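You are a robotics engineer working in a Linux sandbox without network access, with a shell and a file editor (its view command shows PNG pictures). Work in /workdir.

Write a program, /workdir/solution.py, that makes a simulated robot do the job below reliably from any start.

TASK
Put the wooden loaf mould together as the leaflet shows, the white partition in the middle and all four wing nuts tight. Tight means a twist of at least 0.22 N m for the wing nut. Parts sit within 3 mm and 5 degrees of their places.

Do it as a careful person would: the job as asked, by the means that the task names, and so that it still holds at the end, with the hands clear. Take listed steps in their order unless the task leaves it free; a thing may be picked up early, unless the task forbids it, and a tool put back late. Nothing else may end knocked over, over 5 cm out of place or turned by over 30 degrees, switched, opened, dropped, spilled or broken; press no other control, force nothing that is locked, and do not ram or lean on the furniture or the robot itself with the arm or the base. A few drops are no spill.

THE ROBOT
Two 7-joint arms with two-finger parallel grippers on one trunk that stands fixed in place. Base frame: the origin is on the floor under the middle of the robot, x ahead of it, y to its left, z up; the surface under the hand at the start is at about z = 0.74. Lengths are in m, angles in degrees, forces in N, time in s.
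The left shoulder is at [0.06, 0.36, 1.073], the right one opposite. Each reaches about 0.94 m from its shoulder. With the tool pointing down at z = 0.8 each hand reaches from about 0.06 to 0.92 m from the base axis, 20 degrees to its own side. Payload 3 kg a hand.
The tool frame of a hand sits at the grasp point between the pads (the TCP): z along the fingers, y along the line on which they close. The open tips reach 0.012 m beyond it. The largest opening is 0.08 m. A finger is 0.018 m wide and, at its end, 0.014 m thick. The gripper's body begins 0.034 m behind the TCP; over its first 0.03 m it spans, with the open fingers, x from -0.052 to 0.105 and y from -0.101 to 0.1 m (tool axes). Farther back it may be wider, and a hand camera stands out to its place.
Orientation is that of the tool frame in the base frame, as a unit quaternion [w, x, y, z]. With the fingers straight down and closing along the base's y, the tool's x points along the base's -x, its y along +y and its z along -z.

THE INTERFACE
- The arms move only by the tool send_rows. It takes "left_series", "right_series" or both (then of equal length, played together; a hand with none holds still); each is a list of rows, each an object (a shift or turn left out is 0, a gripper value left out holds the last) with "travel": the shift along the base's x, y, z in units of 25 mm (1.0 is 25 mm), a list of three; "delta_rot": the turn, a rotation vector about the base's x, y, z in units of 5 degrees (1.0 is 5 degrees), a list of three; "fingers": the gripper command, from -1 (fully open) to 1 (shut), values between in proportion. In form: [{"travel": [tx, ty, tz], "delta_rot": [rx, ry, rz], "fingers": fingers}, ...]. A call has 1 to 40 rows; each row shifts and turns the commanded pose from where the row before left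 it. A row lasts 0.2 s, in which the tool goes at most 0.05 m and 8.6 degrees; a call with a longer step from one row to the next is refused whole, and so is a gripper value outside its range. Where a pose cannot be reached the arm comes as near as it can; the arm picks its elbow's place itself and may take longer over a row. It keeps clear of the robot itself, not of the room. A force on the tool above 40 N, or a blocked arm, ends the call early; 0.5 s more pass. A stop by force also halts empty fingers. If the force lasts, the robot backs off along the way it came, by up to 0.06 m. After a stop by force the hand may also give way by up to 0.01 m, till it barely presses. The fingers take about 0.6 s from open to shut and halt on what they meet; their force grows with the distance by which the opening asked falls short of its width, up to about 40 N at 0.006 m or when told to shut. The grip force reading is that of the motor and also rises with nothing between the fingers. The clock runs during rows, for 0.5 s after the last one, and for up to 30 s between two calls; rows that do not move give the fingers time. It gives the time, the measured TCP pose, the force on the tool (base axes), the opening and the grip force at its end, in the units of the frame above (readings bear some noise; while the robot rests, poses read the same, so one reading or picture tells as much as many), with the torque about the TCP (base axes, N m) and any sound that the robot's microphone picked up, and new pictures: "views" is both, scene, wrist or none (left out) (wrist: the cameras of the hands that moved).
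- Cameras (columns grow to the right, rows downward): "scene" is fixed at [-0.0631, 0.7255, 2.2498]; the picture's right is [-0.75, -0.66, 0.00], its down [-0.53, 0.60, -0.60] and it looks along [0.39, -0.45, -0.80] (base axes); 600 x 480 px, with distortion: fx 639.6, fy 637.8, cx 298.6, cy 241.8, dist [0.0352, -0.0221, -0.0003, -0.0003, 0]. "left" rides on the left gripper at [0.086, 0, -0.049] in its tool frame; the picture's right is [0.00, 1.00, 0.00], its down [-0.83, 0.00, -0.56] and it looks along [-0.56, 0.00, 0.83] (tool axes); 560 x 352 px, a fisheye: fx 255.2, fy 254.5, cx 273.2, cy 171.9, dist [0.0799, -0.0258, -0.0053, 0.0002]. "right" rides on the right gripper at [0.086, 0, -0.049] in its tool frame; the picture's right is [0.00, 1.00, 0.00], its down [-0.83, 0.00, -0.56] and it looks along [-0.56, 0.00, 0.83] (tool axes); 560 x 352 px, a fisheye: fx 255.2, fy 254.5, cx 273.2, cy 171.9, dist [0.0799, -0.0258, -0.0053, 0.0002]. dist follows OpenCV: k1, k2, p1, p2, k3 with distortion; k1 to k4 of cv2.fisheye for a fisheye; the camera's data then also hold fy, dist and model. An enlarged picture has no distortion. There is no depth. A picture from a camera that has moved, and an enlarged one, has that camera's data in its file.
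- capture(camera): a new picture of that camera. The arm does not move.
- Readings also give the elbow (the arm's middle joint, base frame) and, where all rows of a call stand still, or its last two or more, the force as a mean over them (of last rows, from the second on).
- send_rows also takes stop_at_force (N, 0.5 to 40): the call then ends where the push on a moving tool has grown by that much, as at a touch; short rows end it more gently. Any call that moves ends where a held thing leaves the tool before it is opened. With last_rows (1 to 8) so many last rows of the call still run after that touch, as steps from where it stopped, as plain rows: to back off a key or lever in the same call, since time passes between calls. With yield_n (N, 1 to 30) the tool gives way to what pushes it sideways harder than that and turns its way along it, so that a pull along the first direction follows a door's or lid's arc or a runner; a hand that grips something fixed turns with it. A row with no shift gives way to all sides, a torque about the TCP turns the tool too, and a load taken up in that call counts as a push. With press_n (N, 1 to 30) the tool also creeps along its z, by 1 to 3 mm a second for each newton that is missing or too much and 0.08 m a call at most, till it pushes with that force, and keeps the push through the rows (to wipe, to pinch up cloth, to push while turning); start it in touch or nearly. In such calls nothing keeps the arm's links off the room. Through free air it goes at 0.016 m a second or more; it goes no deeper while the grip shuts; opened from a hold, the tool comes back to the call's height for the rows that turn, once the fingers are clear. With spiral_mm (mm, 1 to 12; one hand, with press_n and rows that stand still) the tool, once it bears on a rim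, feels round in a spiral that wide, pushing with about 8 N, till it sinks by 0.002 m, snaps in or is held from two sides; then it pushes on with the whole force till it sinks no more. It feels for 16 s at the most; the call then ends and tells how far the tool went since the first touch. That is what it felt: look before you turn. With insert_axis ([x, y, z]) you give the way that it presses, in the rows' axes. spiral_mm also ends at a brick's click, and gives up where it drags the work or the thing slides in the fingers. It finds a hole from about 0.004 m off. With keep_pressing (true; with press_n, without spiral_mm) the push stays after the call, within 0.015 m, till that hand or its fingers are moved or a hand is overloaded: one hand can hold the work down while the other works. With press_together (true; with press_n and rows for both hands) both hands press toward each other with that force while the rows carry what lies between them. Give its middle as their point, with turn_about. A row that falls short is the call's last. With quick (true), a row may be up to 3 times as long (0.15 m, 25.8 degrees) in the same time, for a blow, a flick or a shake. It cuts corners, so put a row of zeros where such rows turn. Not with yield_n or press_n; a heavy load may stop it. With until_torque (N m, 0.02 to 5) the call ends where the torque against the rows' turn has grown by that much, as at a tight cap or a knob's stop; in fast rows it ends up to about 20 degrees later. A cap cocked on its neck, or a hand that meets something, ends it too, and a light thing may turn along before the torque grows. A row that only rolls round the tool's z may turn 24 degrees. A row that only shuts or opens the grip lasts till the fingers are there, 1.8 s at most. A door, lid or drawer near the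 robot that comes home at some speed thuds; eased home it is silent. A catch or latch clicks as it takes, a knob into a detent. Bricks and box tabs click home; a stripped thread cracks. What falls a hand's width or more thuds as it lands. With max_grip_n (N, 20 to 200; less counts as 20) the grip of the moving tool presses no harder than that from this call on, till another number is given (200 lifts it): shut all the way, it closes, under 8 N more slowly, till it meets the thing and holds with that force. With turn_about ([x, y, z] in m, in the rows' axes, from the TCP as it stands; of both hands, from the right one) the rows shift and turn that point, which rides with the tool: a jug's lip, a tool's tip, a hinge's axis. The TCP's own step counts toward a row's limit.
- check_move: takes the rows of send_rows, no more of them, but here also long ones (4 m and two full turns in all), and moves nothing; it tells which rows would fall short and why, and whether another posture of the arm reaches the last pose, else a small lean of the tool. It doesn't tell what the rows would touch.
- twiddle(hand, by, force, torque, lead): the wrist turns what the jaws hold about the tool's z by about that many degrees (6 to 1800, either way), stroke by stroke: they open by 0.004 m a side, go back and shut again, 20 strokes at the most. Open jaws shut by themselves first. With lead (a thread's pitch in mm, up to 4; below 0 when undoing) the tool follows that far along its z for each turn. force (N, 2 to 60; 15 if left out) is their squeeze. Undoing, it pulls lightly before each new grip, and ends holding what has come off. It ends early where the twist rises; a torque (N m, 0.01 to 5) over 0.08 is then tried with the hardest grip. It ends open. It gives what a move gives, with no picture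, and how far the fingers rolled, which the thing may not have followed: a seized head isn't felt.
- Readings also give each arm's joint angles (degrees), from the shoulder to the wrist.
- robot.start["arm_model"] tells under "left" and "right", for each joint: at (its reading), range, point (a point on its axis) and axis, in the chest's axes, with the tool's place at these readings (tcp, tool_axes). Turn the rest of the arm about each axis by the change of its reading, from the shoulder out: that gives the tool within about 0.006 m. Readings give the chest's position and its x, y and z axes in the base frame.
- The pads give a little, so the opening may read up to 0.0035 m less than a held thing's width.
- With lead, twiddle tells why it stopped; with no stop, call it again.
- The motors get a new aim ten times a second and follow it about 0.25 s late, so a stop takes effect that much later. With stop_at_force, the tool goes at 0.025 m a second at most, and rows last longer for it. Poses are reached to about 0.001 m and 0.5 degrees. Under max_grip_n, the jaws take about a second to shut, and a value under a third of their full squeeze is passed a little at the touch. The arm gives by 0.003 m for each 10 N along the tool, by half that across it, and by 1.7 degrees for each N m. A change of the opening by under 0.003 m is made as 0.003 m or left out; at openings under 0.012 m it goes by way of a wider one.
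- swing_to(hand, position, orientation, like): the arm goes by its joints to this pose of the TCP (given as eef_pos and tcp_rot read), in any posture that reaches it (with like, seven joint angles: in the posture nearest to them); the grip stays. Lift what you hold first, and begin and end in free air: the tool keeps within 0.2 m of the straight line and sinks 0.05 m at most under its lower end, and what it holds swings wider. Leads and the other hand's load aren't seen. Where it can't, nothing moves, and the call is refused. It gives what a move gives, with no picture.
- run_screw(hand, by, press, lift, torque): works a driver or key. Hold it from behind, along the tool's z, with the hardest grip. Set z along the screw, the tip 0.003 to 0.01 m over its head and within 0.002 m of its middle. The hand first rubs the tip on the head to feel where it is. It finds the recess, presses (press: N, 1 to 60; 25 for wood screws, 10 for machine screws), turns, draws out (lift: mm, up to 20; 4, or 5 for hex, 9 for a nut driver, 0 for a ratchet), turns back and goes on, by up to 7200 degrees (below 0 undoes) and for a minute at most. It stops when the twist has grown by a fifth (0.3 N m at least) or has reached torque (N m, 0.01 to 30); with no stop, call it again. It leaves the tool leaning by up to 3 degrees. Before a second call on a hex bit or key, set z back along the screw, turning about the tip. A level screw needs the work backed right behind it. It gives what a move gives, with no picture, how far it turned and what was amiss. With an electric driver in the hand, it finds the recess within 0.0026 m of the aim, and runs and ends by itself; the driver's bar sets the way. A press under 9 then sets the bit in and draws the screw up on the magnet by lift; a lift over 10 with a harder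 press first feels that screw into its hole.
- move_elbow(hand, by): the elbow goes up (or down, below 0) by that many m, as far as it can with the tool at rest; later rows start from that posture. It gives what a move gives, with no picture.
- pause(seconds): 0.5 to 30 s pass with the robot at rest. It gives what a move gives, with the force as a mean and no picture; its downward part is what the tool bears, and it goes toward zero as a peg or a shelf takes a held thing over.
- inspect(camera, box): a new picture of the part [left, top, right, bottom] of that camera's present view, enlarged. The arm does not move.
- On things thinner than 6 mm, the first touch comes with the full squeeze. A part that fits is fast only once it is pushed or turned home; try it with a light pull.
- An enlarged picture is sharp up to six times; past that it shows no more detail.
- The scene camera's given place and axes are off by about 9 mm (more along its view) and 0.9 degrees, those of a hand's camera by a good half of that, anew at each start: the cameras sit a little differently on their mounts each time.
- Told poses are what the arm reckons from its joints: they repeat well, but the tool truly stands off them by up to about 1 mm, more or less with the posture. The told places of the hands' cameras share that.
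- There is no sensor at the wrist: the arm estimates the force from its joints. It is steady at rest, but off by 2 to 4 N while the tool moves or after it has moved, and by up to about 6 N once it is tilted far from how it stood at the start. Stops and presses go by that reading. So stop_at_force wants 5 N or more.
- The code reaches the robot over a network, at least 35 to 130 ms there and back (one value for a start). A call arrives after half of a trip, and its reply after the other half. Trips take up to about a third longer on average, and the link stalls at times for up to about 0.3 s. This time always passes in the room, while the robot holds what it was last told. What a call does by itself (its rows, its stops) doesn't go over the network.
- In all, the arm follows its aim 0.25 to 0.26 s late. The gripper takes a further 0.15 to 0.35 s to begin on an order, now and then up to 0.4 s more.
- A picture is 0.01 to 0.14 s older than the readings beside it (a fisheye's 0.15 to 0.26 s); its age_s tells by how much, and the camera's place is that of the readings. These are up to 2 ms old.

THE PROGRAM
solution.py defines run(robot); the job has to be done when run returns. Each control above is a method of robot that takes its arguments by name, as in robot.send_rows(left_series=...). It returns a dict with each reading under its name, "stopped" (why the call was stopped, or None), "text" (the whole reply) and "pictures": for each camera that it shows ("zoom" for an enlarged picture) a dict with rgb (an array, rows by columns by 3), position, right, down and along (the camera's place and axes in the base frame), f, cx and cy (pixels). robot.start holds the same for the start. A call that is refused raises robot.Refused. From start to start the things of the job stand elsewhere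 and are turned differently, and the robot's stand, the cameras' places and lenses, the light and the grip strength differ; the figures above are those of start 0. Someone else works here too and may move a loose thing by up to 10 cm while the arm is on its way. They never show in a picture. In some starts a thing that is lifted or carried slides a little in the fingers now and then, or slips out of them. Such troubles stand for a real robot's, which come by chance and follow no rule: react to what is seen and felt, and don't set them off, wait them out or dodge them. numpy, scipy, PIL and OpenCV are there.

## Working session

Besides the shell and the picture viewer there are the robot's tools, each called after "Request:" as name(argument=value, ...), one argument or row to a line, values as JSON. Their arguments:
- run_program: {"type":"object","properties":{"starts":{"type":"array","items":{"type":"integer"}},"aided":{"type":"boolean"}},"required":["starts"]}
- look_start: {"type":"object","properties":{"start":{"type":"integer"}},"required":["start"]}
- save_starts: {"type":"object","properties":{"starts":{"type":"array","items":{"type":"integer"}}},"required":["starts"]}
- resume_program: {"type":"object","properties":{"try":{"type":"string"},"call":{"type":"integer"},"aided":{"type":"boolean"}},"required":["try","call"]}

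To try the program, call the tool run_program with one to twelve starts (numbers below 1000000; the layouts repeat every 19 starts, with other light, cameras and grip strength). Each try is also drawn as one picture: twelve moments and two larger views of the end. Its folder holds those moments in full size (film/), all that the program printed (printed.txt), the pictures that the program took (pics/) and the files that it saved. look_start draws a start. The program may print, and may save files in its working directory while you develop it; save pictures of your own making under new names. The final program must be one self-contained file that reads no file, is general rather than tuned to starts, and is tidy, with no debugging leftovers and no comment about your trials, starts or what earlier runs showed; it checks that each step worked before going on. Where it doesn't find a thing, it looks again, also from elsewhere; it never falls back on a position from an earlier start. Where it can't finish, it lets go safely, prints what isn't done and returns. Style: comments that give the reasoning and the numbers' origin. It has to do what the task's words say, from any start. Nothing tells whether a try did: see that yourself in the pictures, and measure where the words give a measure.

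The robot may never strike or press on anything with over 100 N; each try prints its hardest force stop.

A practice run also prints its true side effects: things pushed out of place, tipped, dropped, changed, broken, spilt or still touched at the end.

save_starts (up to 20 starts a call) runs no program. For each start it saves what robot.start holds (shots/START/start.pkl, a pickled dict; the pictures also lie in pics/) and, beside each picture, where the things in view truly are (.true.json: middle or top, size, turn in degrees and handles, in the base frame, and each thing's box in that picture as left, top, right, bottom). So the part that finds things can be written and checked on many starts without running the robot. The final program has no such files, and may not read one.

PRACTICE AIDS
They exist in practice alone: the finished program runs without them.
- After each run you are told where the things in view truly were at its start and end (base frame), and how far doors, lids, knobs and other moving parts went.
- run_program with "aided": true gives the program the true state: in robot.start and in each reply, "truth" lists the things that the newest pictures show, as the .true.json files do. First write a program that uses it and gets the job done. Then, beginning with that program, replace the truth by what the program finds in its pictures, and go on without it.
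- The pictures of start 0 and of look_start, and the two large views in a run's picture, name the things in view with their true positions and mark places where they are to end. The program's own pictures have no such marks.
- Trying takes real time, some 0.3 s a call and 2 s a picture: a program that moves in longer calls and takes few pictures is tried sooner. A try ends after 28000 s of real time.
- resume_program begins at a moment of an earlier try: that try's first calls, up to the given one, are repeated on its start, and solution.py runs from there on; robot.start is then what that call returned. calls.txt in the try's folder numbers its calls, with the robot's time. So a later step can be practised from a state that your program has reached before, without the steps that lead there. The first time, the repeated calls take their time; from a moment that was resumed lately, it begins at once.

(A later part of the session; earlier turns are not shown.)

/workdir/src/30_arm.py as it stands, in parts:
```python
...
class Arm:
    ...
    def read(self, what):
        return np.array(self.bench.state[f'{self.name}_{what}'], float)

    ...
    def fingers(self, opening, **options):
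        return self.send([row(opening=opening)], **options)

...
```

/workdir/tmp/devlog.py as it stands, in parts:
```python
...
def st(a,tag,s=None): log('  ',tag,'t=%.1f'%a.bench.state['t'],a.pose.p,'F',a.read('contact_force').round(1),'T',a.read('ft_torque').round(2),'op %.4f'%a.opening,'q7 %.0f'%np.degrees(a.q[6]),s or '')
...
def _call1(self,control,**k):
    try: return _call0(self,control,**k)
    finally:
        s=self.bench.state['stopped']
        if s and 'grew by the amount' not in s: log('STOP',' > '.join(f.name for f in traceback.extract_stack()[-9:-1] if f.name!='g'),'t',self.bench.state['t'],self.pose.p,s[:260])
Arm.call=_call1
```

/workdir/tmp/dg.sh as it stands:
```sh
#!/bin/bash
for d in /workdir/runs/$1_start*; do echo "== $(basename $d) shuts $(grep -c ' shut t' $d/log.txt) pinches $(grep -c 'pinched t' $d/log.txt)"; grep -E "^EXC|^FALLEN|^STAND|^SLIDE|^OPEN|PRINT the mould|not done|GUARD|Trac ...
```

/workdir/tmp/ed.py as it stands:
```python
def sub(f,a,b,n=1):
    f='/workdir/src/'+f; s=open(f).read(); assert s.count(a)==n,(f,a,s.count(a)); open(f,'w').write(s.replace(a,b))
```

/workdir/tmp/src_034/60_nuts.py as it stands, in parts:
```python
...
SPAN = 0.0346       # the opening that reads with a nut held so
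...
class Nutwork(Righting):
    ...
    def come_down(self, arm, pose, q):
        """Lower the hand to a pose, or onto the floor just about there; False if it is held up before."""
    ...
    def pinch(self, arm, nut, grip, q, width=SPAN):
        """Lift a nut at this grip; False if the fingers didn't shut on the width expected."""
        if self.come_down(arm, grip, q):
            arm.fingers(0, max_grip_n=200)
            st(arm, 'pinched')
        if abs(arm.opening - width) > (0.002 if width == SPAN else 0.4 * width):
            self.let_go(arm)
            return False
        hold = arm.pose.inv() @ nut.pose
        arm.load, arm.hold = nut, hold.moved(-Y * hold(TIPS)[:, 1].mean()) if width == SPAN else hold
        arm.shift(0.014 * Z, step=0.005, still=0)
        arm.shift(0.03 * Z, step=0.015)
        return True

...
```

```bash
cd /workdir; tmp/dg.sh 036 | cut -c1-220; grep -H "^STOP" runs/036_*/log.txt | cut -c1-330
```

```text
== 036_start203 shuts 6 pinches 9
T6.229 T6.25 T6.251 T6.254 PRINT the mould is put together
== 036_start205 shuts 6 pinches 10
! put_next.put_wall.travel.line.send._call1.g.call: the partition slipped out of the fingers
! put_nut.turn_over.set_down.come_down.line.send._call1.g.call: the nut slipped out of the fingers
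T6.421 T6.36 T6.327 ! put_nut.turn_over.set_down.come_down.travel.line.send._call1.g.call: the nut slipped out of the fingers
T6.338 PRINT the mould is put together
== 036_start212 shuts 6 pinches 9
! put_next.put_wall.travel.line.send._call1.g.call: the partition slipped out of the fingers
T6.218 T6.255 ! put_nut.turn_over.set_down.come_down.travel.line.send._call1.g.call: the nut slipped out of the fingers
T6.223 T6.244 PRINT the mould is put together
== 036_start213 shuts 9 pinches 10
! put_next.put_wall.travel.line.send._call1.g.call: the partition slipped out of the fingers
FALLEN end wall [ 0.5199,-0.4008, 0.7614] [-0.09, 0.98, 0.19] 0.7162
STAND partition right lean 44 [-0.03  , 0.0107, 0.033 ] 0.08 [-24., 27., -3.,119., 39., 68., 13.] 0
STAND partition right lean 42 [-0.015,-0.   , 0.056] 0.024 [  -2.,  -6.,   5., 162., 128.,  23.,-151.] 0
! put_nut.turn_over.set_down.come_down.line.send._call1.g.call: the nut slipped out of the fingers
T6.277 T6.266 T6.256 T6.255 PRINT the mould is put together
== 036_start214 shuts 5 pinches 13
T6.305 T6.231 T6.299 T6.23 PRINT the mould is put together
== 036_start215 shuts 6 pinches 17
! put_nut.turn_over.set_down.come_down.travel.line.send._call1.g.call: the nut slipped out of the fingers
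! put_nut.turn_over.set_down.come_down.travel.line.send._call1.g.call: the nut slipped out of the fingers
T6.261 T6.358 T6.249 ! put_nut.turn_over.pinch.shift.line.send._call1.g.call: the nut slipped out of the fingers
T6.303 PRINT the mould is put together
== 036_start216 shuts 6 pinches 11
T6.243 T6.337 T6.248 ! put_nut.turn_over.set_down.come_down.travel.line.send._call1.g.call: the nut slipped out of the fingers
! put_nut.turn_over.set_down.come_down.travel.line.send._call1.g.call: the nut slipped out of the fingers
T6.292 PRINT the mould is put together
== 036_start217 shuts 6 pinches 11
T6.234 T6.308 T6.216 T6.281 PRINT the mould is put together
== 036_start218 shuts 6 pinches 11
T6.238 T6.219 T6.294 T6.252 PRINT the mould is put together
== 036_start219 shuts 5 pinches 12
T6.183 T6.246 ! put_nut.study: a nut is not where it seemed to be
! put_nut.turn_over.set_down.come_down.travel.line.send._call1.g.call: the nut slipped out of the fingers
T6.214 T6.297 PRINT the mould is put together
== 036_start220 shuts 6 pinches 10
! put_next.put_wall.travel.line.send._call1.g.call: the partition slipped out of the fingers
T6.274 T6.255 ! put_nut.screw_on.onto_stud.stand_over.travel.line.send._call1.g.call: the nut slipped out of the fingers
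T6.234 T6.285 PRINT the mould is put together
== 036_start221 shuts 5 pinches 10
T6.178 T6.248 T6.343 T6.223 PRINT the mould is put together
runs/036_start203/log.txt:STOP run > run > carry_on > put_next > put_side > push_home > line > send t 135 [ 0.6697,-0.0482, 0.8097] stopped in row 18 (right hand): the force on the tool changed by as much as was asked; the commanded pose now lies on the row's line, as far along as the tool got
runs/036_start203/log.txt:STOP run > run > carry_on > put_next > put_side > push_home > line > send t 190.4 [0.6512,0.0577,0.811 ] stopped in row 18 (left hand): the force on the tool changed by as much as was asked; the commanded pose now lies on the row's line, as far along as the tool got
runs/036_start203/log.txt:STOP run > carry_on > put_next > put_wall > slot_in > push_home > line > send t 231.2 [0.5458,0.0273,0.8102] stopped in row 13 (left hand): the force on the tool changed by as much as was asked; the commanded pose now lies on the row's line, as far along as the tool got
runs/036_start203/log.txt:STOP run > carry_on > put_next > put_wall > slot_in > push_home > line > send t 273.7 [ 0.7328,-0.0104, 0.8102] stopped in row 13 (right hand): the force on the tool changed by as much as was asked; the commanded pose now lies on the row's line, as far along as the tool got
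runs/036_start203/log.txt:STOP run > carry_on > put_next > put_wall > slot_in > push_home > line > send t 310 [0.6376,0.008 ,0.8096] stopped in row 13 (right hand): the force on the tool changed by as much as was asked; the commanded pose now lies on the row's line, as far along as the tool got
runs/036_start203/log.txt:STOP carry_on > put_nut > screw_on > onto_stud > touch > shift > line > send t 497.1 [0.5585,0.0768,0.8405] stopped in row 8 (left hand): the force on the tool changed by as much as was asked; the commanded pose now lies on the row's line, as far along as the tool got
runs/036_start203/log.txt:STOP carry_on > put_nut > screw_on > onto_stud > touch > shift > line > send t 498.4 [0.5585,0.0768,0.8405] stopped in row 4 (left hand): the force on the tool changed by as much as was asked; the commanded pose now lies on the row's line, as far along as the tool got
runs/036_start203/log.txt:STOP carry_on > put_nut > screw_on > onto_stud > touch > shift > line > send t 507 [0.5332,0.0814,0.8463] stopped in row 8 (left hand): the force on the tool changed by as much as was asked; the commanded pose now lies on the row's line, as far along as the tool got
runs/036_start203/log.txt:STOP carry_on > put_nut > screw_on > onto_stud > touch > shift > line > send t 508.3 [0.5332,0.0814,0.8463] stopped in row 4 (left hand): the force on the tool changed by as much as was asked; the commanded pose now lies on the row's line, as far along as the tool got
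runs/036_start203/log.txt:STOP run > carry_on > put_nut > turn_over > pinch > come_down > line > send t 705.5 [ 0.5106,-0.2914, 0.7606] stopped in row 6 (right hand): the force on the tool changed by as much as was asked; the commanded pose now lies on the row's line, as far along as the tool got
runs/036_start203/log.txt:STOP carry_on > put_nut > screw_on > onto_stud > touch > shift > line > send t 838.4 [ 0.5374,-0.0253, 0.8414] stopped in row 10 (right hand): the force on the tool changed by as much as was asked; the commanded pose now lies on the row's line, as far along as the tool got
runs/036_start203/log.txt:STOP carry_on > put_nut > screw_on > onto_stud > touch > shift > line > send t 839.7 [ 0.5375,-0.025 , 0.8414] stopped in row 4 (right hand): the force on the tool changed by as much as was asked; the commanded pose now lies on the row's line, as far along as the tool got
runs/036_start203/log.txt:STOP carry_on > put_nut > screw_on > onto_stud > touch > shift > line > send t 848.2 [ 0.5125,-0.0206, 0.8471] stopped in row 7 (right hand): the force on the tool changed by as much as was asked; the commanded pose now lies on the row's line, as far along as the tool got
runs/036_start203/log.txt:STOP carry_on > put_nut > screw_on > onto_stud > touch > shift > line > send t 849.4 [ 0.5125,-0.0206, 0.8471] stopped in row 3 (right hand): the force on the tool changed by as much as was asked; the commanded pose now lies on the row's line, as far along as the tool got
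runs/036_start203/log.txt:STOP carry_on > put_nut > screw_on > onto_stud > touch > shift > line > send t 1072 [ 0.7179,-0.0626, 0.8416] stopped in row 10 (right hand): the force on the tool changed by as much as was asked; the commanded pose now lies on the row's line, as far along as the tool got
runs/036_start203/log.txt:STOP carry_on > put_nut > screw_on > onto_stud > touch > shift > line > send t 1074 [ 0.7178,-0.0626, 0.8416] stopped in row 4 (right hand): the force on the tool changed by as much as was asked; the commanded pose now lies on the row's line, as far along as the tool got
runs/036_start203/log.txt:STOP carry_on > put_nut > screw_on > onto_stud > touch > shift > line > send t 1082 [ 0.7439,-0.0665, 0.8473] stopped in row 9 (right hand): the force on the tool changed by as much as was asked; the commanded pose now lies on the row's line, as far along as the tool got
runs/036_start203/log.txt:STOP carry_on > put_nut > screw_on > onto_stud > touch > shift > line > send t 1084 [ 0.7439,-0.0664, 0.8473] stopped in row 5 (right hand): the force on the tool changed by as much as was asked; the commanded pose now lies on the row's line, as far along as the tool got
runs/036_start203/log.txt:STOP carry_on > put_nut > screw_on > onto_stud > touch > shift > line > send t 1350 [0.7382,0.0428,0.8411] stopped in row 10 (left hand): the force on the tool changed by as much as was asked; the commanded pose now lies on the row's line, as far along as the tool got
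runs/036_start203/log.txt:STOP carry_on > put_nut > screw_on > onto_stud > touch > shift > line > send t 1351 [0.7382,0.0427,0.8411] stopped in row 5 (left hand): the force on the tool changed by as much as was asked; the commanded pose now lies on the row's line, as far along as the tool got
runs/036_start203/log.txt:STOP carry_on > put_nut > screw_on > onto_stud > touch > shift > line > send t 1360 [0.7641,0.035 ,0.8468] stopped in row 9 (left hand): the force on the tool changed by as much as was asked; the commanded pose now lies on the row's line, as far along as the tool got
runs/036_start203/log.txt:STOP carry_on > put_nut > screw_on > onto_stud > touch > shift > line > send t 1362 [0.7642,0.035 ,0.8468] stopped in row 5 (left hand): the force on the tool changed by as much as was asked; the commanded pose now lies on the row's line, as far along as the tool got
runs/036_start205/log.txt:STOP run > run > carry_on > put_next > put_side > push_home > line > send t 144.8 [0.5176,0.1946,0.8097] stopped in row 18 (left hand): the force on the tool changed by as much as was asked; the commanded pose now lies on the row's line, as far along as the tool got
runs/036_start205/log.txt:STOP run > run > carry_on > put_next > put_side > push_home > line > send t 191.1 [0.5413,0.0957,0.8103] stopped in row 18 (right hand): the force on the tool changed by as much as was asked; the commanded pose now lies on the row's line, as far along as the tool got
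runs/036_start205/log.txt:STOP run > carry_on > put_next > put_wall > slot_in > push_home > line > send t 254.6 [0.6213,0.1676,0.8088] stopped in row 13 (left hand): the force on the tool changed by as much as was asked; the commanded pose now lies on the row's line, as far along as the tool got
runs/036_start205/log.txt:STOP run > carry_on > put_next > put_wall > slot_in > push_home > line > send t 300.1 [0.4345,0.1221,0.8102] stopped in row 13 (right hand): the force on the tool changed by as much as was asked; the commanded pose now lies on the row's line, as far along as the tool got
runs/036_start205/log.txt:STOP run > run > carry_on > put_next > put_wall > travel > line > send t 325.9 [0.5789,0.0346,0.9227] stopped in row 22 (right hand): the held thing left the tool; the commanded pose is now the measured one
runs/036_start205/log.txt:STOP run > carry_on > put_next > put_wall > slot_in > push_home > line > send t 464.4 [0.5266,0.145 ,0.8101] stopped in row 13 (left hand): the force on the tool changed by as much as was asked; the commanded pose now lies on the row's line, as far along as the tool got
runs/036_start205/log.txt:STOP run > carry_on > put_nut > turn_over > set_down > come_down > line > send t 658.9 [0.4664,0.3918,0.7699] stopped in row 5 (left hand): the held thing left the tool; the commanded pose is now the measured one
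runs/036_start205/log.txt:STOP carry_on > put_nut > screw_on > onto_stud > touch > shift > line > send t 798.5 [0.6043,0.2175,0.8409] stopped in row 9 (left hand): the force on the tool changed by as much as was asked; the commanded pose now lies on the row's line, as far along as the tool got
runs/036_start205/log.txt:STOP carry_on > put_nut > screw_on > onto_stud > touch > shift > line > send t 799.9 [0.6044,0.2174,0.8405] stopped in row 4 (left hand): the force on the tool changed by as much as was asked; the commanded pose now lies on the row's line, as far along as the tool got
runs/036_start205/log.txt:STOP carry_on > put_nut > screw_on > onto_stud > touch > shift > line > send t 808.3 [0.6309,0.2234,0.846 ] stopped in row 7 (left hand): the force on the tool changed by as much as was asked; the commanded pose now lies on the row's line, as far along as the tool got
runs/036_start205/log.txt:STOP carry_on > put_nut > screw_on > onto_stud > touch > shift > line > send t 809.7 [0.631 ,0.2234,0.8459] stopped in row 4 (left hand): the force on the tool changed by as much as was asked; the commanded pose now lies on the row's line, as far along as the tool got
runs/036_start205/log.txt:STOP carry_on > put_nut > screw_on > onto_stud > touch > shift > line > send t 1176 [0.4497,0.0726,0.8408] stopped in row 9 (left hand): the force on the tool changed by as much as was asked; the commanded pose now lies on the row's line, as far along as the tool got
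runs/036_start205/log.txt:STOP carry_on > put_nut > screw_on > onto_stud > touch > shift > line > send t 1178 [0.4497,0.0723,0.8408] stopped in row 3 (left hand): the force on the tool changed by as much as was asked; the commanded pose now lies on the row's line, as far along as the tool got
runs/036_start205/log.txt:STOP carry_on > put_nut > screw_on > onto_stud > touch > shift > line > send t 1186 [0.4256,0.067 ,0.8465] stopped in row 6 (left hand): the force on the tool changed by as much as was asked; the commanded pose now lies on the row's line, as far along as the tool got
runs/036_start205/log.txt:STOP carry_on > put_nut > screw_on > onto_stud > touch > shift > line > send t 1187 [0.4256,0.067 ,0.8462] stopped in row 4 (left hand): the force on the tool changed by as much as was asked; the commanded pose now lies on the row's line, as far along as the tool got
runs/036_start205/log.txt:STOP carry_on > put_nut > screw_on > onto_stud > touch > shift > line > send t 1516 [0.6282,0.1146,0.8405] stopped in row 10 (left hand): the force on the tool changed by as much as was asked; the commanded pose now lies on the row's line, as far along as the tool got
runs/036_start205/log.txt:STOP carry_on > put_nut > screw_on > onto_stud > touch > shift > line > send t 1517 [0.6284,0.1146,0.8404] stopped in row 4 (left hand): the force on the tool changed by as much as was asked; the commanded pose now lies on the row's line, as far along as the tool got
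runs/036_start205/log.txt:STOP carry_on > put_nut > screw_on > onto_stud > touch > shift > line > send t 1526 [0.655 ,0.1213,0.8459] stopped in row 6 (left hand): the force on the tool changed by as much as was asked; the commanded pose now lies on the row's line, as far along as the tool got
runs/036_start205/log.txt:STOP carry_on > put_nut > screw_on > onto_stud > touch > shift > line > send t 1528 [0.655 ,0.1213,0.8459] stopped in row 4 (left hand): the force on the tool changed by as much as was asked; the commanded pose now lies on the row's line, as far along as the tool got
< truncated lines 86-273 >
...t219/log.txt:STOP carry_on > put_nut > screw_on > onto_stud > touch > shift > line > send t 1437 [ 0.6699,-0.1694, 0.8463] stopped in row 4 (right hand): the force on the tool changed by as much as was asked; the commanded pose now lies on the row's line, as far along as the tool got
runs/036_start219/log.txt:STOP carry_on > put_nut > screw_on > onto_stud > touch > shift > line > send t 1684 [0.6761,0.0397,0.8415] stopped in row 9 (left hand): the force on the tool changed by as much as was asked; the commanded pose now lies on the row's line, as far along as the tool got
runs/036_start219/log.txt:STOP carry_on > put_nut > screw_on > onto_stud > touch > shift > line > send t 1685 [0.6761,0.0397,0.8415] stopped in row 4 (left hand): the force on the tool changed by as much as was asked; the commanded pose now lies on the row's line, as far along as the tool got
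runs/036_start219/log.txt:STOP carry_on > put_nut > screw_on > onto_stud > touch > shift > line > send t 1693 [0.6769,0.0661,0.8473] stopped in row 9 (left hand): the force on the tool changed by as much as was asked; the commanded pose now lies on the row's line, as far along as the tool got
runs/036_start219/log.txt:STOP carry_on > put_nut > screw_on > onto_stud > touch > shift > line > send t 1695 [0.677 ,0.066 ,0.8473] stopped in row 4 (left hand): the force on the tool changed by as much as was asked; the commanded pose now lies on the row's line, as far along as the tool got
runs/036_start220/log.txt:STOP run > run > carry_on > put_next > put_side > push_home > line > send t 136.7 [0.5607,0.0777,0.8091] stopped in row 18 (right hand): the force on the tool changed by as much as was asked; the commanded pose now lies on the row's line, as far along as the tool got
runs/036_start220/log.txt:STOP run > run > carry_on > put_next > put_side > push_home > line > send t 184.2 [0.6672,0.1056,0.8107] stopped in row 18 (left hand): the force on the tool changed by as much as was asked; the commanded pose now lies on the row's line, as far along as the tool got
runs/036_start220/log.txt:STOP run > carry_on > put_next > put_wall > slot_in > push_home > line > send t 223.2 [0.6206,0.1689,0.8088] stopped in row 13 (left hand): the force on the tool changed by as much as was asked; the commanded pose now lies on the row's line, as far along as the tool got
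runs/036_start220/log.txt:STOP run > carry_on > put_next > put_wall > slot_in > push_home > line > send t 273.8 [ 0.6005,-0.0252, 0.8103] stopped in row 13 (right hand): the force on the tool changed by as much as was asked; the commanded pose now lies on the row's line, as far along as the tool got
runs/036_start220/log.txt:STOP run > run > carry_on > put_next > put_wall > travel > line > send t 296.4 [ 0.6444,-0.0245, 0.9246] stopped in row 16 (right hand): the held thing left the tool; the commanded pose is now the measured one
runs/036_start220/log.txt:STOP run > carry_on > put_next > put_wall > slot_in > push_home > line > send t 429.1 [0.5815,0.073 ,0.8092] stopped in row 13 (right hand): the force on the tool changed by as much as was asked; the commanded pose now lies on the row's line, as far along as the tool got
runs/036_start220/log.txt:STOP carry_on > put_nut > screw_on > onto_stud > touch > shift > line > send t 621.5 [0.6713,0.1569,0.8412] stopped in row 10 (left hand): the force on the tool changed by as much as was asked; the commanded pose now lies on the row's line, as far along as the tool got
runs/036_start220/log.txt:STOP carry_on > put_nut > screw_on > onto_stud > touch > shift > line > send t 622.9 [0.6718,0.1568,0.8412] stopped in row 4 (left hand): the force on the tool changed by as much as was asked; the commanded pose now lies on the row's line, as far along as the tool got
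runs/036_start220/log.txt:STOP carry_on > put_nut > screw_on > onto_stud > touch > shift > line > send t 631.4 [0.675 ,0.1845,0.8473] stopped in row 8 (left hand): the force on the tool changed by as much as was asked; the commanded pose now lies on the row's line, as far along as the tool got
runs/036_start220/log.txt:STOP carry_on > put_nut > screw_on > onto_stud > touch > shift > line > send t 632.9 [0.675 ,0.1845,0.8473] stopped in row 4 (left hand): the force on the tool changed by as much as was asked; the commanded pose now lies on the row's line, as far along as the tool got
runs/036_start220/log.txt:STOP carry_on > put_nut > screw_on > onto_stud > touch > shift > line > send t 950.1 [ 0.655 ,-0.0265, 0.841 ] stopped in row 10 (right hand): the force on the tool changed by as much as was asked; the commanded pose now lies on the row's line, as far along as the tool got
runs/036_start220/log.txt:STOP carry_on > put_nut > screw_on > onto_stud > touch > shift > line > send t 951.6 [ 0.655 ,-0.0265, 0.8409] stopped in row 4 (right hand): the force on the tool changed by as much as was asked; the commanded pose now lies on the row's line, as far along as the tool got
runs/036_start220/log.txt:STOP carry_on > put_nut > screw_on > onto_stud > touch > shift > line > send t 960.3 [ 0.6521,-0.0512, 0.8466] stopped in row 8 (right hand): the force on the tool changed by as much as was asked; the commanded pose now lies on the row's line, as far along as the tool got
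runs/036_start220/log.txt:STOP carry_on > put_nut > screw_on > onto_stud > touch > shift > line > send t 961.8 [ 0.6522,-0.0512, 0.8466] stopped in row 4 (right hand): the force on the tool changed by as much as was asked; the commanded pose now lies on the row's line, as far along as the tool got
runs/036_start220/log.txt:STOP carry_on > put_nut > screw_on > onto_stud > stand_over > travel > line > send t 1224 [ 0.5188,-0.1754, 0.844 ] stopped in row 7 (right hand): the held thing left the tool; the commanded pose is now the measured one
runs/036_start220/log.txt:STOP carry_on > put_nut > screw_on > onto_stud > touch > shift > line > send t 1360 [ 0.5507,-0.0154, 0.8403] stopped in row 10 (right hand): the force on the tool changed by as much as was asked; the commanded pose now lies on the row's line, as far along as the tool got
runs/036_start220/log.txt:STOP carry_on > put_nut > screw_on > onto_stud > touch > shift > line > send t 1361 [ 0.551 ,-0.015 , 0.8403] stopped in row 4 (right hand): the force on the tool changed by as much as was asked; the commanded pose now lies on the row's line, as far along as the tool got
runs/036_start220/log.txt:STOP carry_on > put_nut > screw_on > onto_stud > touch > shift > line > send t 1370 [ 0.548 ,-0.0409, 0.8462] stopped in row 6 (right hand): the force on the tool changed by as much as was asked; the commanded pose now lies on the row's line, as far along as the tool got
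runs/036_start220/log.txt:STOP carry_on > put_nut > screw_on > onto_stud > touch > shift > line > send t 1371 [ 0.5479,-0.0409, 0.8462] stopped in row 4 (right hand): the force on the tool changed by as much as was asked; the commanded pose now lies on the row's line, as far along as the tool got
runs/036_start220/log.txt:STOP carry_on > put_nut > screw_on > onto_stud > touch > shift > line > send t 1637 [0.5684,0.1665,0.8408] stopped in row 9 (left hand): the force on the tool changed by as much as was asked; the commanded pose now lies on the row's line, as far along as the tool got
runs/036_start220/log.txt:STOP carry_on > put_nut > screw_on > onto_stud > touch > shift > line > send t 1638 [0.5685,0.1665,0.8408] stopped in row 4 (left hand): the force on the tool changed by as much as was asked; the commanded pose now lies on the row's line, as far along as the tool got
runs/036_start220/log.txt:STOP carry_on > put_nut > screw_on > onto_stud > touch > shift > line > send t 1647 [0.5721,0.1942,0.8466] stopped in row 8 (left hand): the force on the tool changed by as much as was asked; the commanded pose now lies on the row's line, as far along as the tool got
runs/036_start220/log.txt:STOP carry_on > put_nut > screw_on > onto_stud > touch > shift > line > send t 1648 [0.5721,0.1942,0.8466] stopped in row 4 (left hand): the force on the tool changed by as much as was asked; the commanded pose now lies on the row's line, as far along as the tool got
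runs/036_start221/log.txt:STOP run > run > carry_on > put_next > put_side > push_home > line > send t 133.8 [0.6041,0.0608,0.8089] stopped in row 18 (right hand): the force on the tool changed by as much as was asked; the commanded pose now lies on the row's line, as far along as the tool got
runs/036_start221/log.txt:STOP run > run > carry_on > put_next > put_side > push_home > line > send t 175.8 [0.7017,0.0973,0.8108] stopped in row 18 (left hand): the force on the tool changed by as much as was asked; the commanded pose now lies on the row's line, as far along as the tool got
runs/036_start221/log.txt:STOP run > carry_on > put_next > put_wall > slot_in > push_home > line > send t 214.1 [0.6378,0.1661,0.8099] stopped in row 13 (left hand): the force on the tool changed by as much as was asked; the commanded pose now lies on the row's line, as far along as the tool got
runs/036_start221/log.txt:STOP run > carry_on > put_next > put_wall > slot_in > push_home > line > send t 255.4 [ 0.6705,-0.0267, 0.8081] stopped in row 13 (right hand): the force on the tool changed by as much as was asked; the commanded pose now lies on the row's line, as far along as the tool got
runs/036_start221/log.txt:STOP run > carry_on > put_next > put_wall > slot_in > push_home > line > send t 291 [0.6533,0.0676,0.809 ] stopped in row 13 (right hand): the force on the tool changed by as much as was asked; the commanded pose now lies on the row's line, as far along as the tool got
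runs/036_start221/log.txt:STOP run > carry_on > put_nut > turn_over > pinch > come_down > line > send t 463 [ 0.5401,-0.1835, 0.7609] stopped in row 6 (right hand): the force on the tool changed by as much as was asked; the commanded pose now lies on the row's line, as far along as the tool got
runs/036_start221/log.txt:STOP carry_on > put_nut > screw_on > onto_stud > touch > shift > line > send t 522.2 [ 0.6196,-0.0304, 0.841 ] stopped in row 8 (right hand): the force on the tool changed by as much as was asked; the commanded pose now lies on the row's line, as far along as the tool got
runs/036_start221/log.txt:STOP carry_on > put_nut > screw_on > onto_stud > touch > shift > line > send t 523.7 [ 0.6199,-0.0303, 0.841 ] stopped in row 4 (right hand): the force on the tool changed by as much as was asked; the commanded pose now lies on the row's line, as far along as the tool got
runs/036_start221/log.txt:STOP carry_on > put_nut > screw_on > onto_stud > touch > shift > line > send t 532.1 [ 0.6233,-0.0564, 0.8469] stopped in row 8 (right hand): the force on the tool changed by as much as was asked; the commanded pose now lies on the row's line, as far along as the tool got
runs/036_start221/log.txt:STOP carry_on > put_nut > screw_on > onto_stud > touch > shift > line > send t 533.4 [ 0.6233,-0.0564, 0.8469] stopped in row 4 (right hand): the force on the tool changed by as much as was asked; the commanded pose now lies on the row's line, as far along as the tool got
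runs/036_start221/log.txt:STOP run > carry_on > put_nut > turn_over > pinch > come_down > line > send t 774.3 [0.5664,0.3843,0.7612] stopped in row 6 (left hand): the force on the tool changed by as much as was asked; the commanded pose now lies on the row's line, as far along as the tool got
runs/036_start221/log.txt:STOP carry_on > put_nut > screw_on > onto_stud > touch > shift > line > send t 832.4 [0.5876,0.1515,0.8411] stopped in row 9 (left hand): the force on the tool changed by as much as was asked; the commanded pose now lies on the row's line, as far along as the tool got
runs/036_start221/log.txt:STOP carry_on > put_nut > screw_on > onto_stud > touch > shift > line > send t 833.7 [0.5876,0.1515,0.8411] stopped in row 4 (left hand): the force on the tool changed by as much as was asked; the commanded pose now lies on the row's line, as far along as the tool got
runs/036_start221/log.txt:STOP carry_on > put_nut > screw_on > onto_stud > touch > shift > line > send t 841.8 [0.5823,0.1765,0.8472] stopped in row 6 (left hand): the force on the tool changed by as much as was asked; the commanded pose now lies on the row's line, as far along as the tool got
runs/036_start221/log.txt:STOP carry_on > put_nut > screw_on > onto_stud > touch > shift > line > send t 842.9 [0.5823,0.1765,0.8472] stopped in row 3 (left hand): the force on the tool changed by as much as was asked; the commanded pose now lies on the row's line, as far along as the tool got
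runs/036_start221/log.txt:STOP carry_on > put_nut > screw_on > onto_stud > touch > shift > line > send t 1122 [0.6883,0.1699,0.8413] stopped in row 10 (left hand): the force on the tool changed by as much as was asked; the commanded pose now lies on the row's line, as far along as the tool got
runs/036_start221/log.txt:STOP carry_on > put_nut > screw_on > onto_stud > touch > shift > line > send t 1123 [0.6887,0.1699,0.8413] stopped in row 4 (left hand): the force on the tool changed by as much as was asked; the commanded pose now lies on the row's line, as far along as the tool got
runs/036_start221/log.txt:STOP carry_on > put_nut > screw_on > onto_stud > touch > shift > line > send t 1131 [0.6852,0.1951,0.8471] stopped in row 6 (left hand): the force on the tool changed by as much as was asked; the commanded pose now lies on the row's line, as far along as the tool got
runs/036_start221/log.txt:STOP carry_on > put_nut > screw_on > onto_stud > touch > shift > line > send t 1132 [0.6852,0.1951,0.847 ] stopped in row 4 (left hand): the force on the tool changed by as much as was asked; the commanded pose now lies on the row's line, as far along as the tool got
runs/036_start221/log.txt:STOP carry_on > put_nut > screw_on > onto_stud > touch > shift > line > send t 1496 [ 0.7212,-0.0123, 0.8408] stopped in row 10 (right hand): the force on the tool changed by as much as was asked; the commanded pose now lies on the row's line, as far along as the tool got
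runs/036_start221/log.txt:STOP carry_on > put_nut > screw_on > onto_stud > touch > shift > line > send t 1498 [ 0.7212,-0.0124, 0.8408] stopped in row 5 (right hand): the force on the tool changed by as much as was asked; the commanded pose now lies on the row's line, as far along as the tool got
runs/036_start221/log.txt:STOP carry_on > put_nut > screw_on > onto_stud > touch > shift > line > send t 1506 [ 0.7256,-0.0385, 0.8469] stopped in row 9 (right hand): the force on the tool changed by as much as was asked; the commanded pose now lies on the row's line, as far along as the tool got
runs/036_start221/log.txt:STOP carry_on > put_nut > screw_on > onto_stud > touch > shift > line > send t 1508 [ 0.7256,-0.0385, 0.8469] stopped in row 4 (right hand): the force on the tool changed by as much as was asked; the commanded pose now lies on the row's line, as far along as the tool got
```

```bash
cd /workdir && sed -i "s/if s and 'grew by the amount' not in s:/if s and not any(w in s for w in ('grew by the amount','as much as was asked','left the tool')):/" tmp/devlog.py && grep -H "^STOP" runs/036_*/log.txt | grep -v -E "as much as was asked|left the tool" | cut -c1-330; sed -n '215,302p' runs/035_start203/log.txt | grep -v -E "^found|in place|\[k0|find \[" | cut -c1-170
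```

```text
NUT [ 0.504,-0.292, 0.742] [0.118,0.052,0.083] right 672.8
   travel t 679.3 [0.33,0.52,1.08] top 1.08 off 1.1 0.0 elbow 0.04 sunk 0.01 q7 5
   travel t 683.2 [ 0.504,-0.292, 0.855] top 1.08 off 0.5 0.4 elbow 0.00 sunk 0.00 q7 1
   support 0.6885 [5.1103,0.3495,0.1233] tilt 117
study right [ 0.5091,-0.2917, 0.7521] tilt 117 roll 0 settled -0.2
   pick lean 18 cost -2 False [ 10., 12., -1.,146.,-48., 22.,-66.]
   travel t 699.9 [ 0.5099,-0.2914, 0.8306] top 0.85 off 0.3 0.3 elbow 0.01 sunk 0.00 q7 1
   down err [0.3582,0.0747,0.028 ] [-1. ,-2.9, 3. ] None
   pinched t=707.8 [ 0.51  ,-0.2908, 0.7617] F [-2. ,-2.1, 8.2] T [0.24,0.04,0.05] op 0.0136 q7 -51 
   travel t 714.7 [ 0.5091,-0.2917, 0.855 ] top 0.85 off 1.1 0.3 elbow 0.01 sunk 0.00 q7 3
   support 0.6982 [1.9875,4.9106,0.4289] tilt 98
study right [ 0.5111,-0.2867, 0.7523] tilt 98 roll 11 settled -0.3
   pick lean 0 cost -3 False [  5., 13.,  4.,145., -2., 22.,-50.]
   travel t 732 [ 0.512 ,-0.2898, 0.8289] top 0.85 off 0.2 0.1 elbow 0.01 sunk 0.00 q7 2
   down err [ 0.558 ,-0.0357,-0.48  ] [ 1. ,-1.1, 2.2] None
   pinched t=738.9 [ 0.5127,-0.29  , 0.7594] F [ 0.1,-2.3, 3.2] T [ 0.13,-0.1 , 0.06] op 0.0280 q7 -43 
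   set down [ 0.5598,-0.2732, 0.7605] tilt 87 lean 15 [ -3., 18., 14.,140., 30., 15.,-79.]
   travel t 744.9 [ 0.5598,-0.2732, 0.8305] top 0.83 off 0.3 0.2 elbow 0.04 sunk 0.00 q7 12
   down err [ 0.1014, 0.0493,-0.0316] [ 0.1,-2.4, 3.1] None
   travel t 754.7 [ 0.5592,-0.2684, 0.855 ] top 0.85 off 0.6 0.3 elbow 0.02 sunk 0.00 q7 7
   support 0.1 [-19.3111,-16.6764,  9.5194] tilt 54
EXC carry_on > put_nut > study: a nut is not where it seemed to be
TROUBLE 1 t 765
PRINT a nut is not where it seemed to be; looking again
CHECKPOINT npre3 t 770.6
   travel t 774.7 [ 0.33,-0.52, 1.08] top 1.08 off 0.9 0.4 elbow 0.01 sunk 0.00 q7 2
   travel t 815.1 [0.33,0.52,1.08] top 1.12 off 0.1 0.1 elbow 0.01 sunk 0.00 q7 2
mould [0.6374,0.0084,0.7403] 0.6421

spots [([0.522, -0.336], 0.24), ([0.512, -0.286], 0.22), ([0.782, 0.388], 0.2), ([0.584, 0.402], 0.13), ([0.578, 0.334], 0.1), ([0.684, -0.264], 0.09), ([0.69, -0.334], 0
CHECKPOINT nuts3 t 849.6
NUT [ 0.512,-0.286, 0.742] [0.118,0.052,0.083] right 849.6
   travel t 865.5 [ 0.512,-0.286, 0.855] top 1.09 off 0.4 0.1 elbow 0.00 sunk -0.00 q7 0
   support 0.6853 [-0.3101,-0.9028, 0.0852] tilt 99
study right [ 0.5117,-0.2869, 0.7521] tilt 99 roll 11 settled -0.0
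   pick lean 0 cost -2 False [  5., 13.,  4.,145., -2., 22.,-50.]
   travel t 881.8 [ 0.5126,-0.2898, 0.8289] top 0.86 off 0.7 0.3 elbow 0.01 sunk 0.00 q7 3
   down err [ 0.4128,-0.4768,-0.5147] [-0.8,-3.4, 3.1] None
   pinched t=889.4 [ 0.5133,-0.2901, 0.7588] F [-1.6,-1.5, 3.1] T [ 0.12,-0.16, 0.17] op 0.0276 q7 -42 
   set down [ 0.5604,-0.2727, 0.7609] tilt 88 lean 15 [ -3., 18., 13.,140., 30., 15.,-79.]
   travel t 895.4 [ 0.5604,-0.2727, 0.8309] top 0.83 off 0.5 0.3 elbow 0.04 sunk 0.00 q7 13
   down err [-0.3397, 0.2642,-0.434 ] [ 2. ,-2.2,-0.8] None
   travel t 905.3 [ 0.5593,-0.2678, 0.855 ] top 0.85 off 0.6 0.3 elbow 0.03 sunk 0.00 q7 7
   support 0.6295 [ 0.9086, 3.7531,-2.1673] tilt 98
study right [ 0.5602,-0.264 , 0.7523] tilt 98 roll -12 settled -0.2
   pick lean -26 cost 17 True [   7.,  29.,   4., 114.,  -2.,  63.,-178.]
   travel t 924 [ 0.563 ,-0.2636, 0.831 ] top 0.85 off 0.1 0.2 elbow 0.07 sunk 0.01 q7 11
   down err [0.0229,0.2477,0.1349] [-0.9,-0.6, 2.1] None
   pinched t=931.4 [ 0.5633,-0.2634, 0.7611] F [0.8,1.4,1.9] T [ 0.11,-0.18, 0.11] op 0.0344 q7 -165 
   nut hold [ 5.62  ,-0.1912, 7.6338] [-0.0554,-0.1912,-0.3963] [ 0.4, 0.6,-0.8] tilt 98 0.8783 op 0.0344 False
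   set down [ 0.5545,-0.2622, 0.7629] tilt 21 lean 51 [ 21., 22.,  2.,133.,-77., 53.,-32.]
   travel t 942.1 [ 0.5545,-0.2622, 0.8329] top 0.83 off 0.5 0.5 elbow 0.01 sunk 0.00 q7 -0
   down err [ 0.2651, 0.1504,-0.0141] [ 0.2,-4.4, 3.8] None
   travel t 953.5 [ 0.5589,-0.2686, 0.855 ] top 0.85 off 0.8 0.3 elbow 0.00 sunk -0.00 q7 1
   support 0.6053 [-1.3551, 3.067 ,-1.6227] tilt 0
study right [ 0.5576,-0.2655, 0.7564] tilt 0 roll -0 settled -0.3
   travel t 969.5 [ 0.5575,-0.2656, 0.8372] top 0.86 off 1.0 0.2 elbow 0.03 sunk 0.00 q7 7
   down err [-0.4407, 0.2538,-0.7   ] [ 1.6,-1.8,-0.5] None
   pinched t=976.9 [ 0.5572,-0.2654, 0.7664] F [ 0.8,-2. ,-0.6] T [0.16,0.14,0.01] op 0.0344 q7 -82 
```

```bash
cd /workdir && cat > tmp/edit1.py <<'E'
exec(open('/workdir/tmp/ed.py').read())
sub('60_nuts.py',"""        if self.come_down(arm, grip, q):
            arm.fingers(0, max_grip_n=200)
            st(arm, 'pinched')
        if abs(arm.opening - width) > (0.002 if width == SPAN else 0.4 * width):
""","""        # A stop by force halts the fingers, which may then stand at the right width and yet not grip.
        stopped = not self.come_down(arm, grip, q) or arm.fingers(0, max_grip_n=200)
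        st(arm, 'pinched')
        if stopped or abs(arm.opening - width) > (0.002 if width == SPAN else 0.4 * width):
""")
E
python tmp/edit1.py && tmp/mk.sh tmp/e0.py && sed -i 's/ > line > send > call//; s/ > line > send > _call1 > g > call//' /dev/null; sed -i "s#sed 's/ > line > send > call//;#sed 's/ > line > send > _call1 > g > call//;#" tmp/dg.sh
```

```text
sed: couldn't edit /dev/null: not a regular file
```

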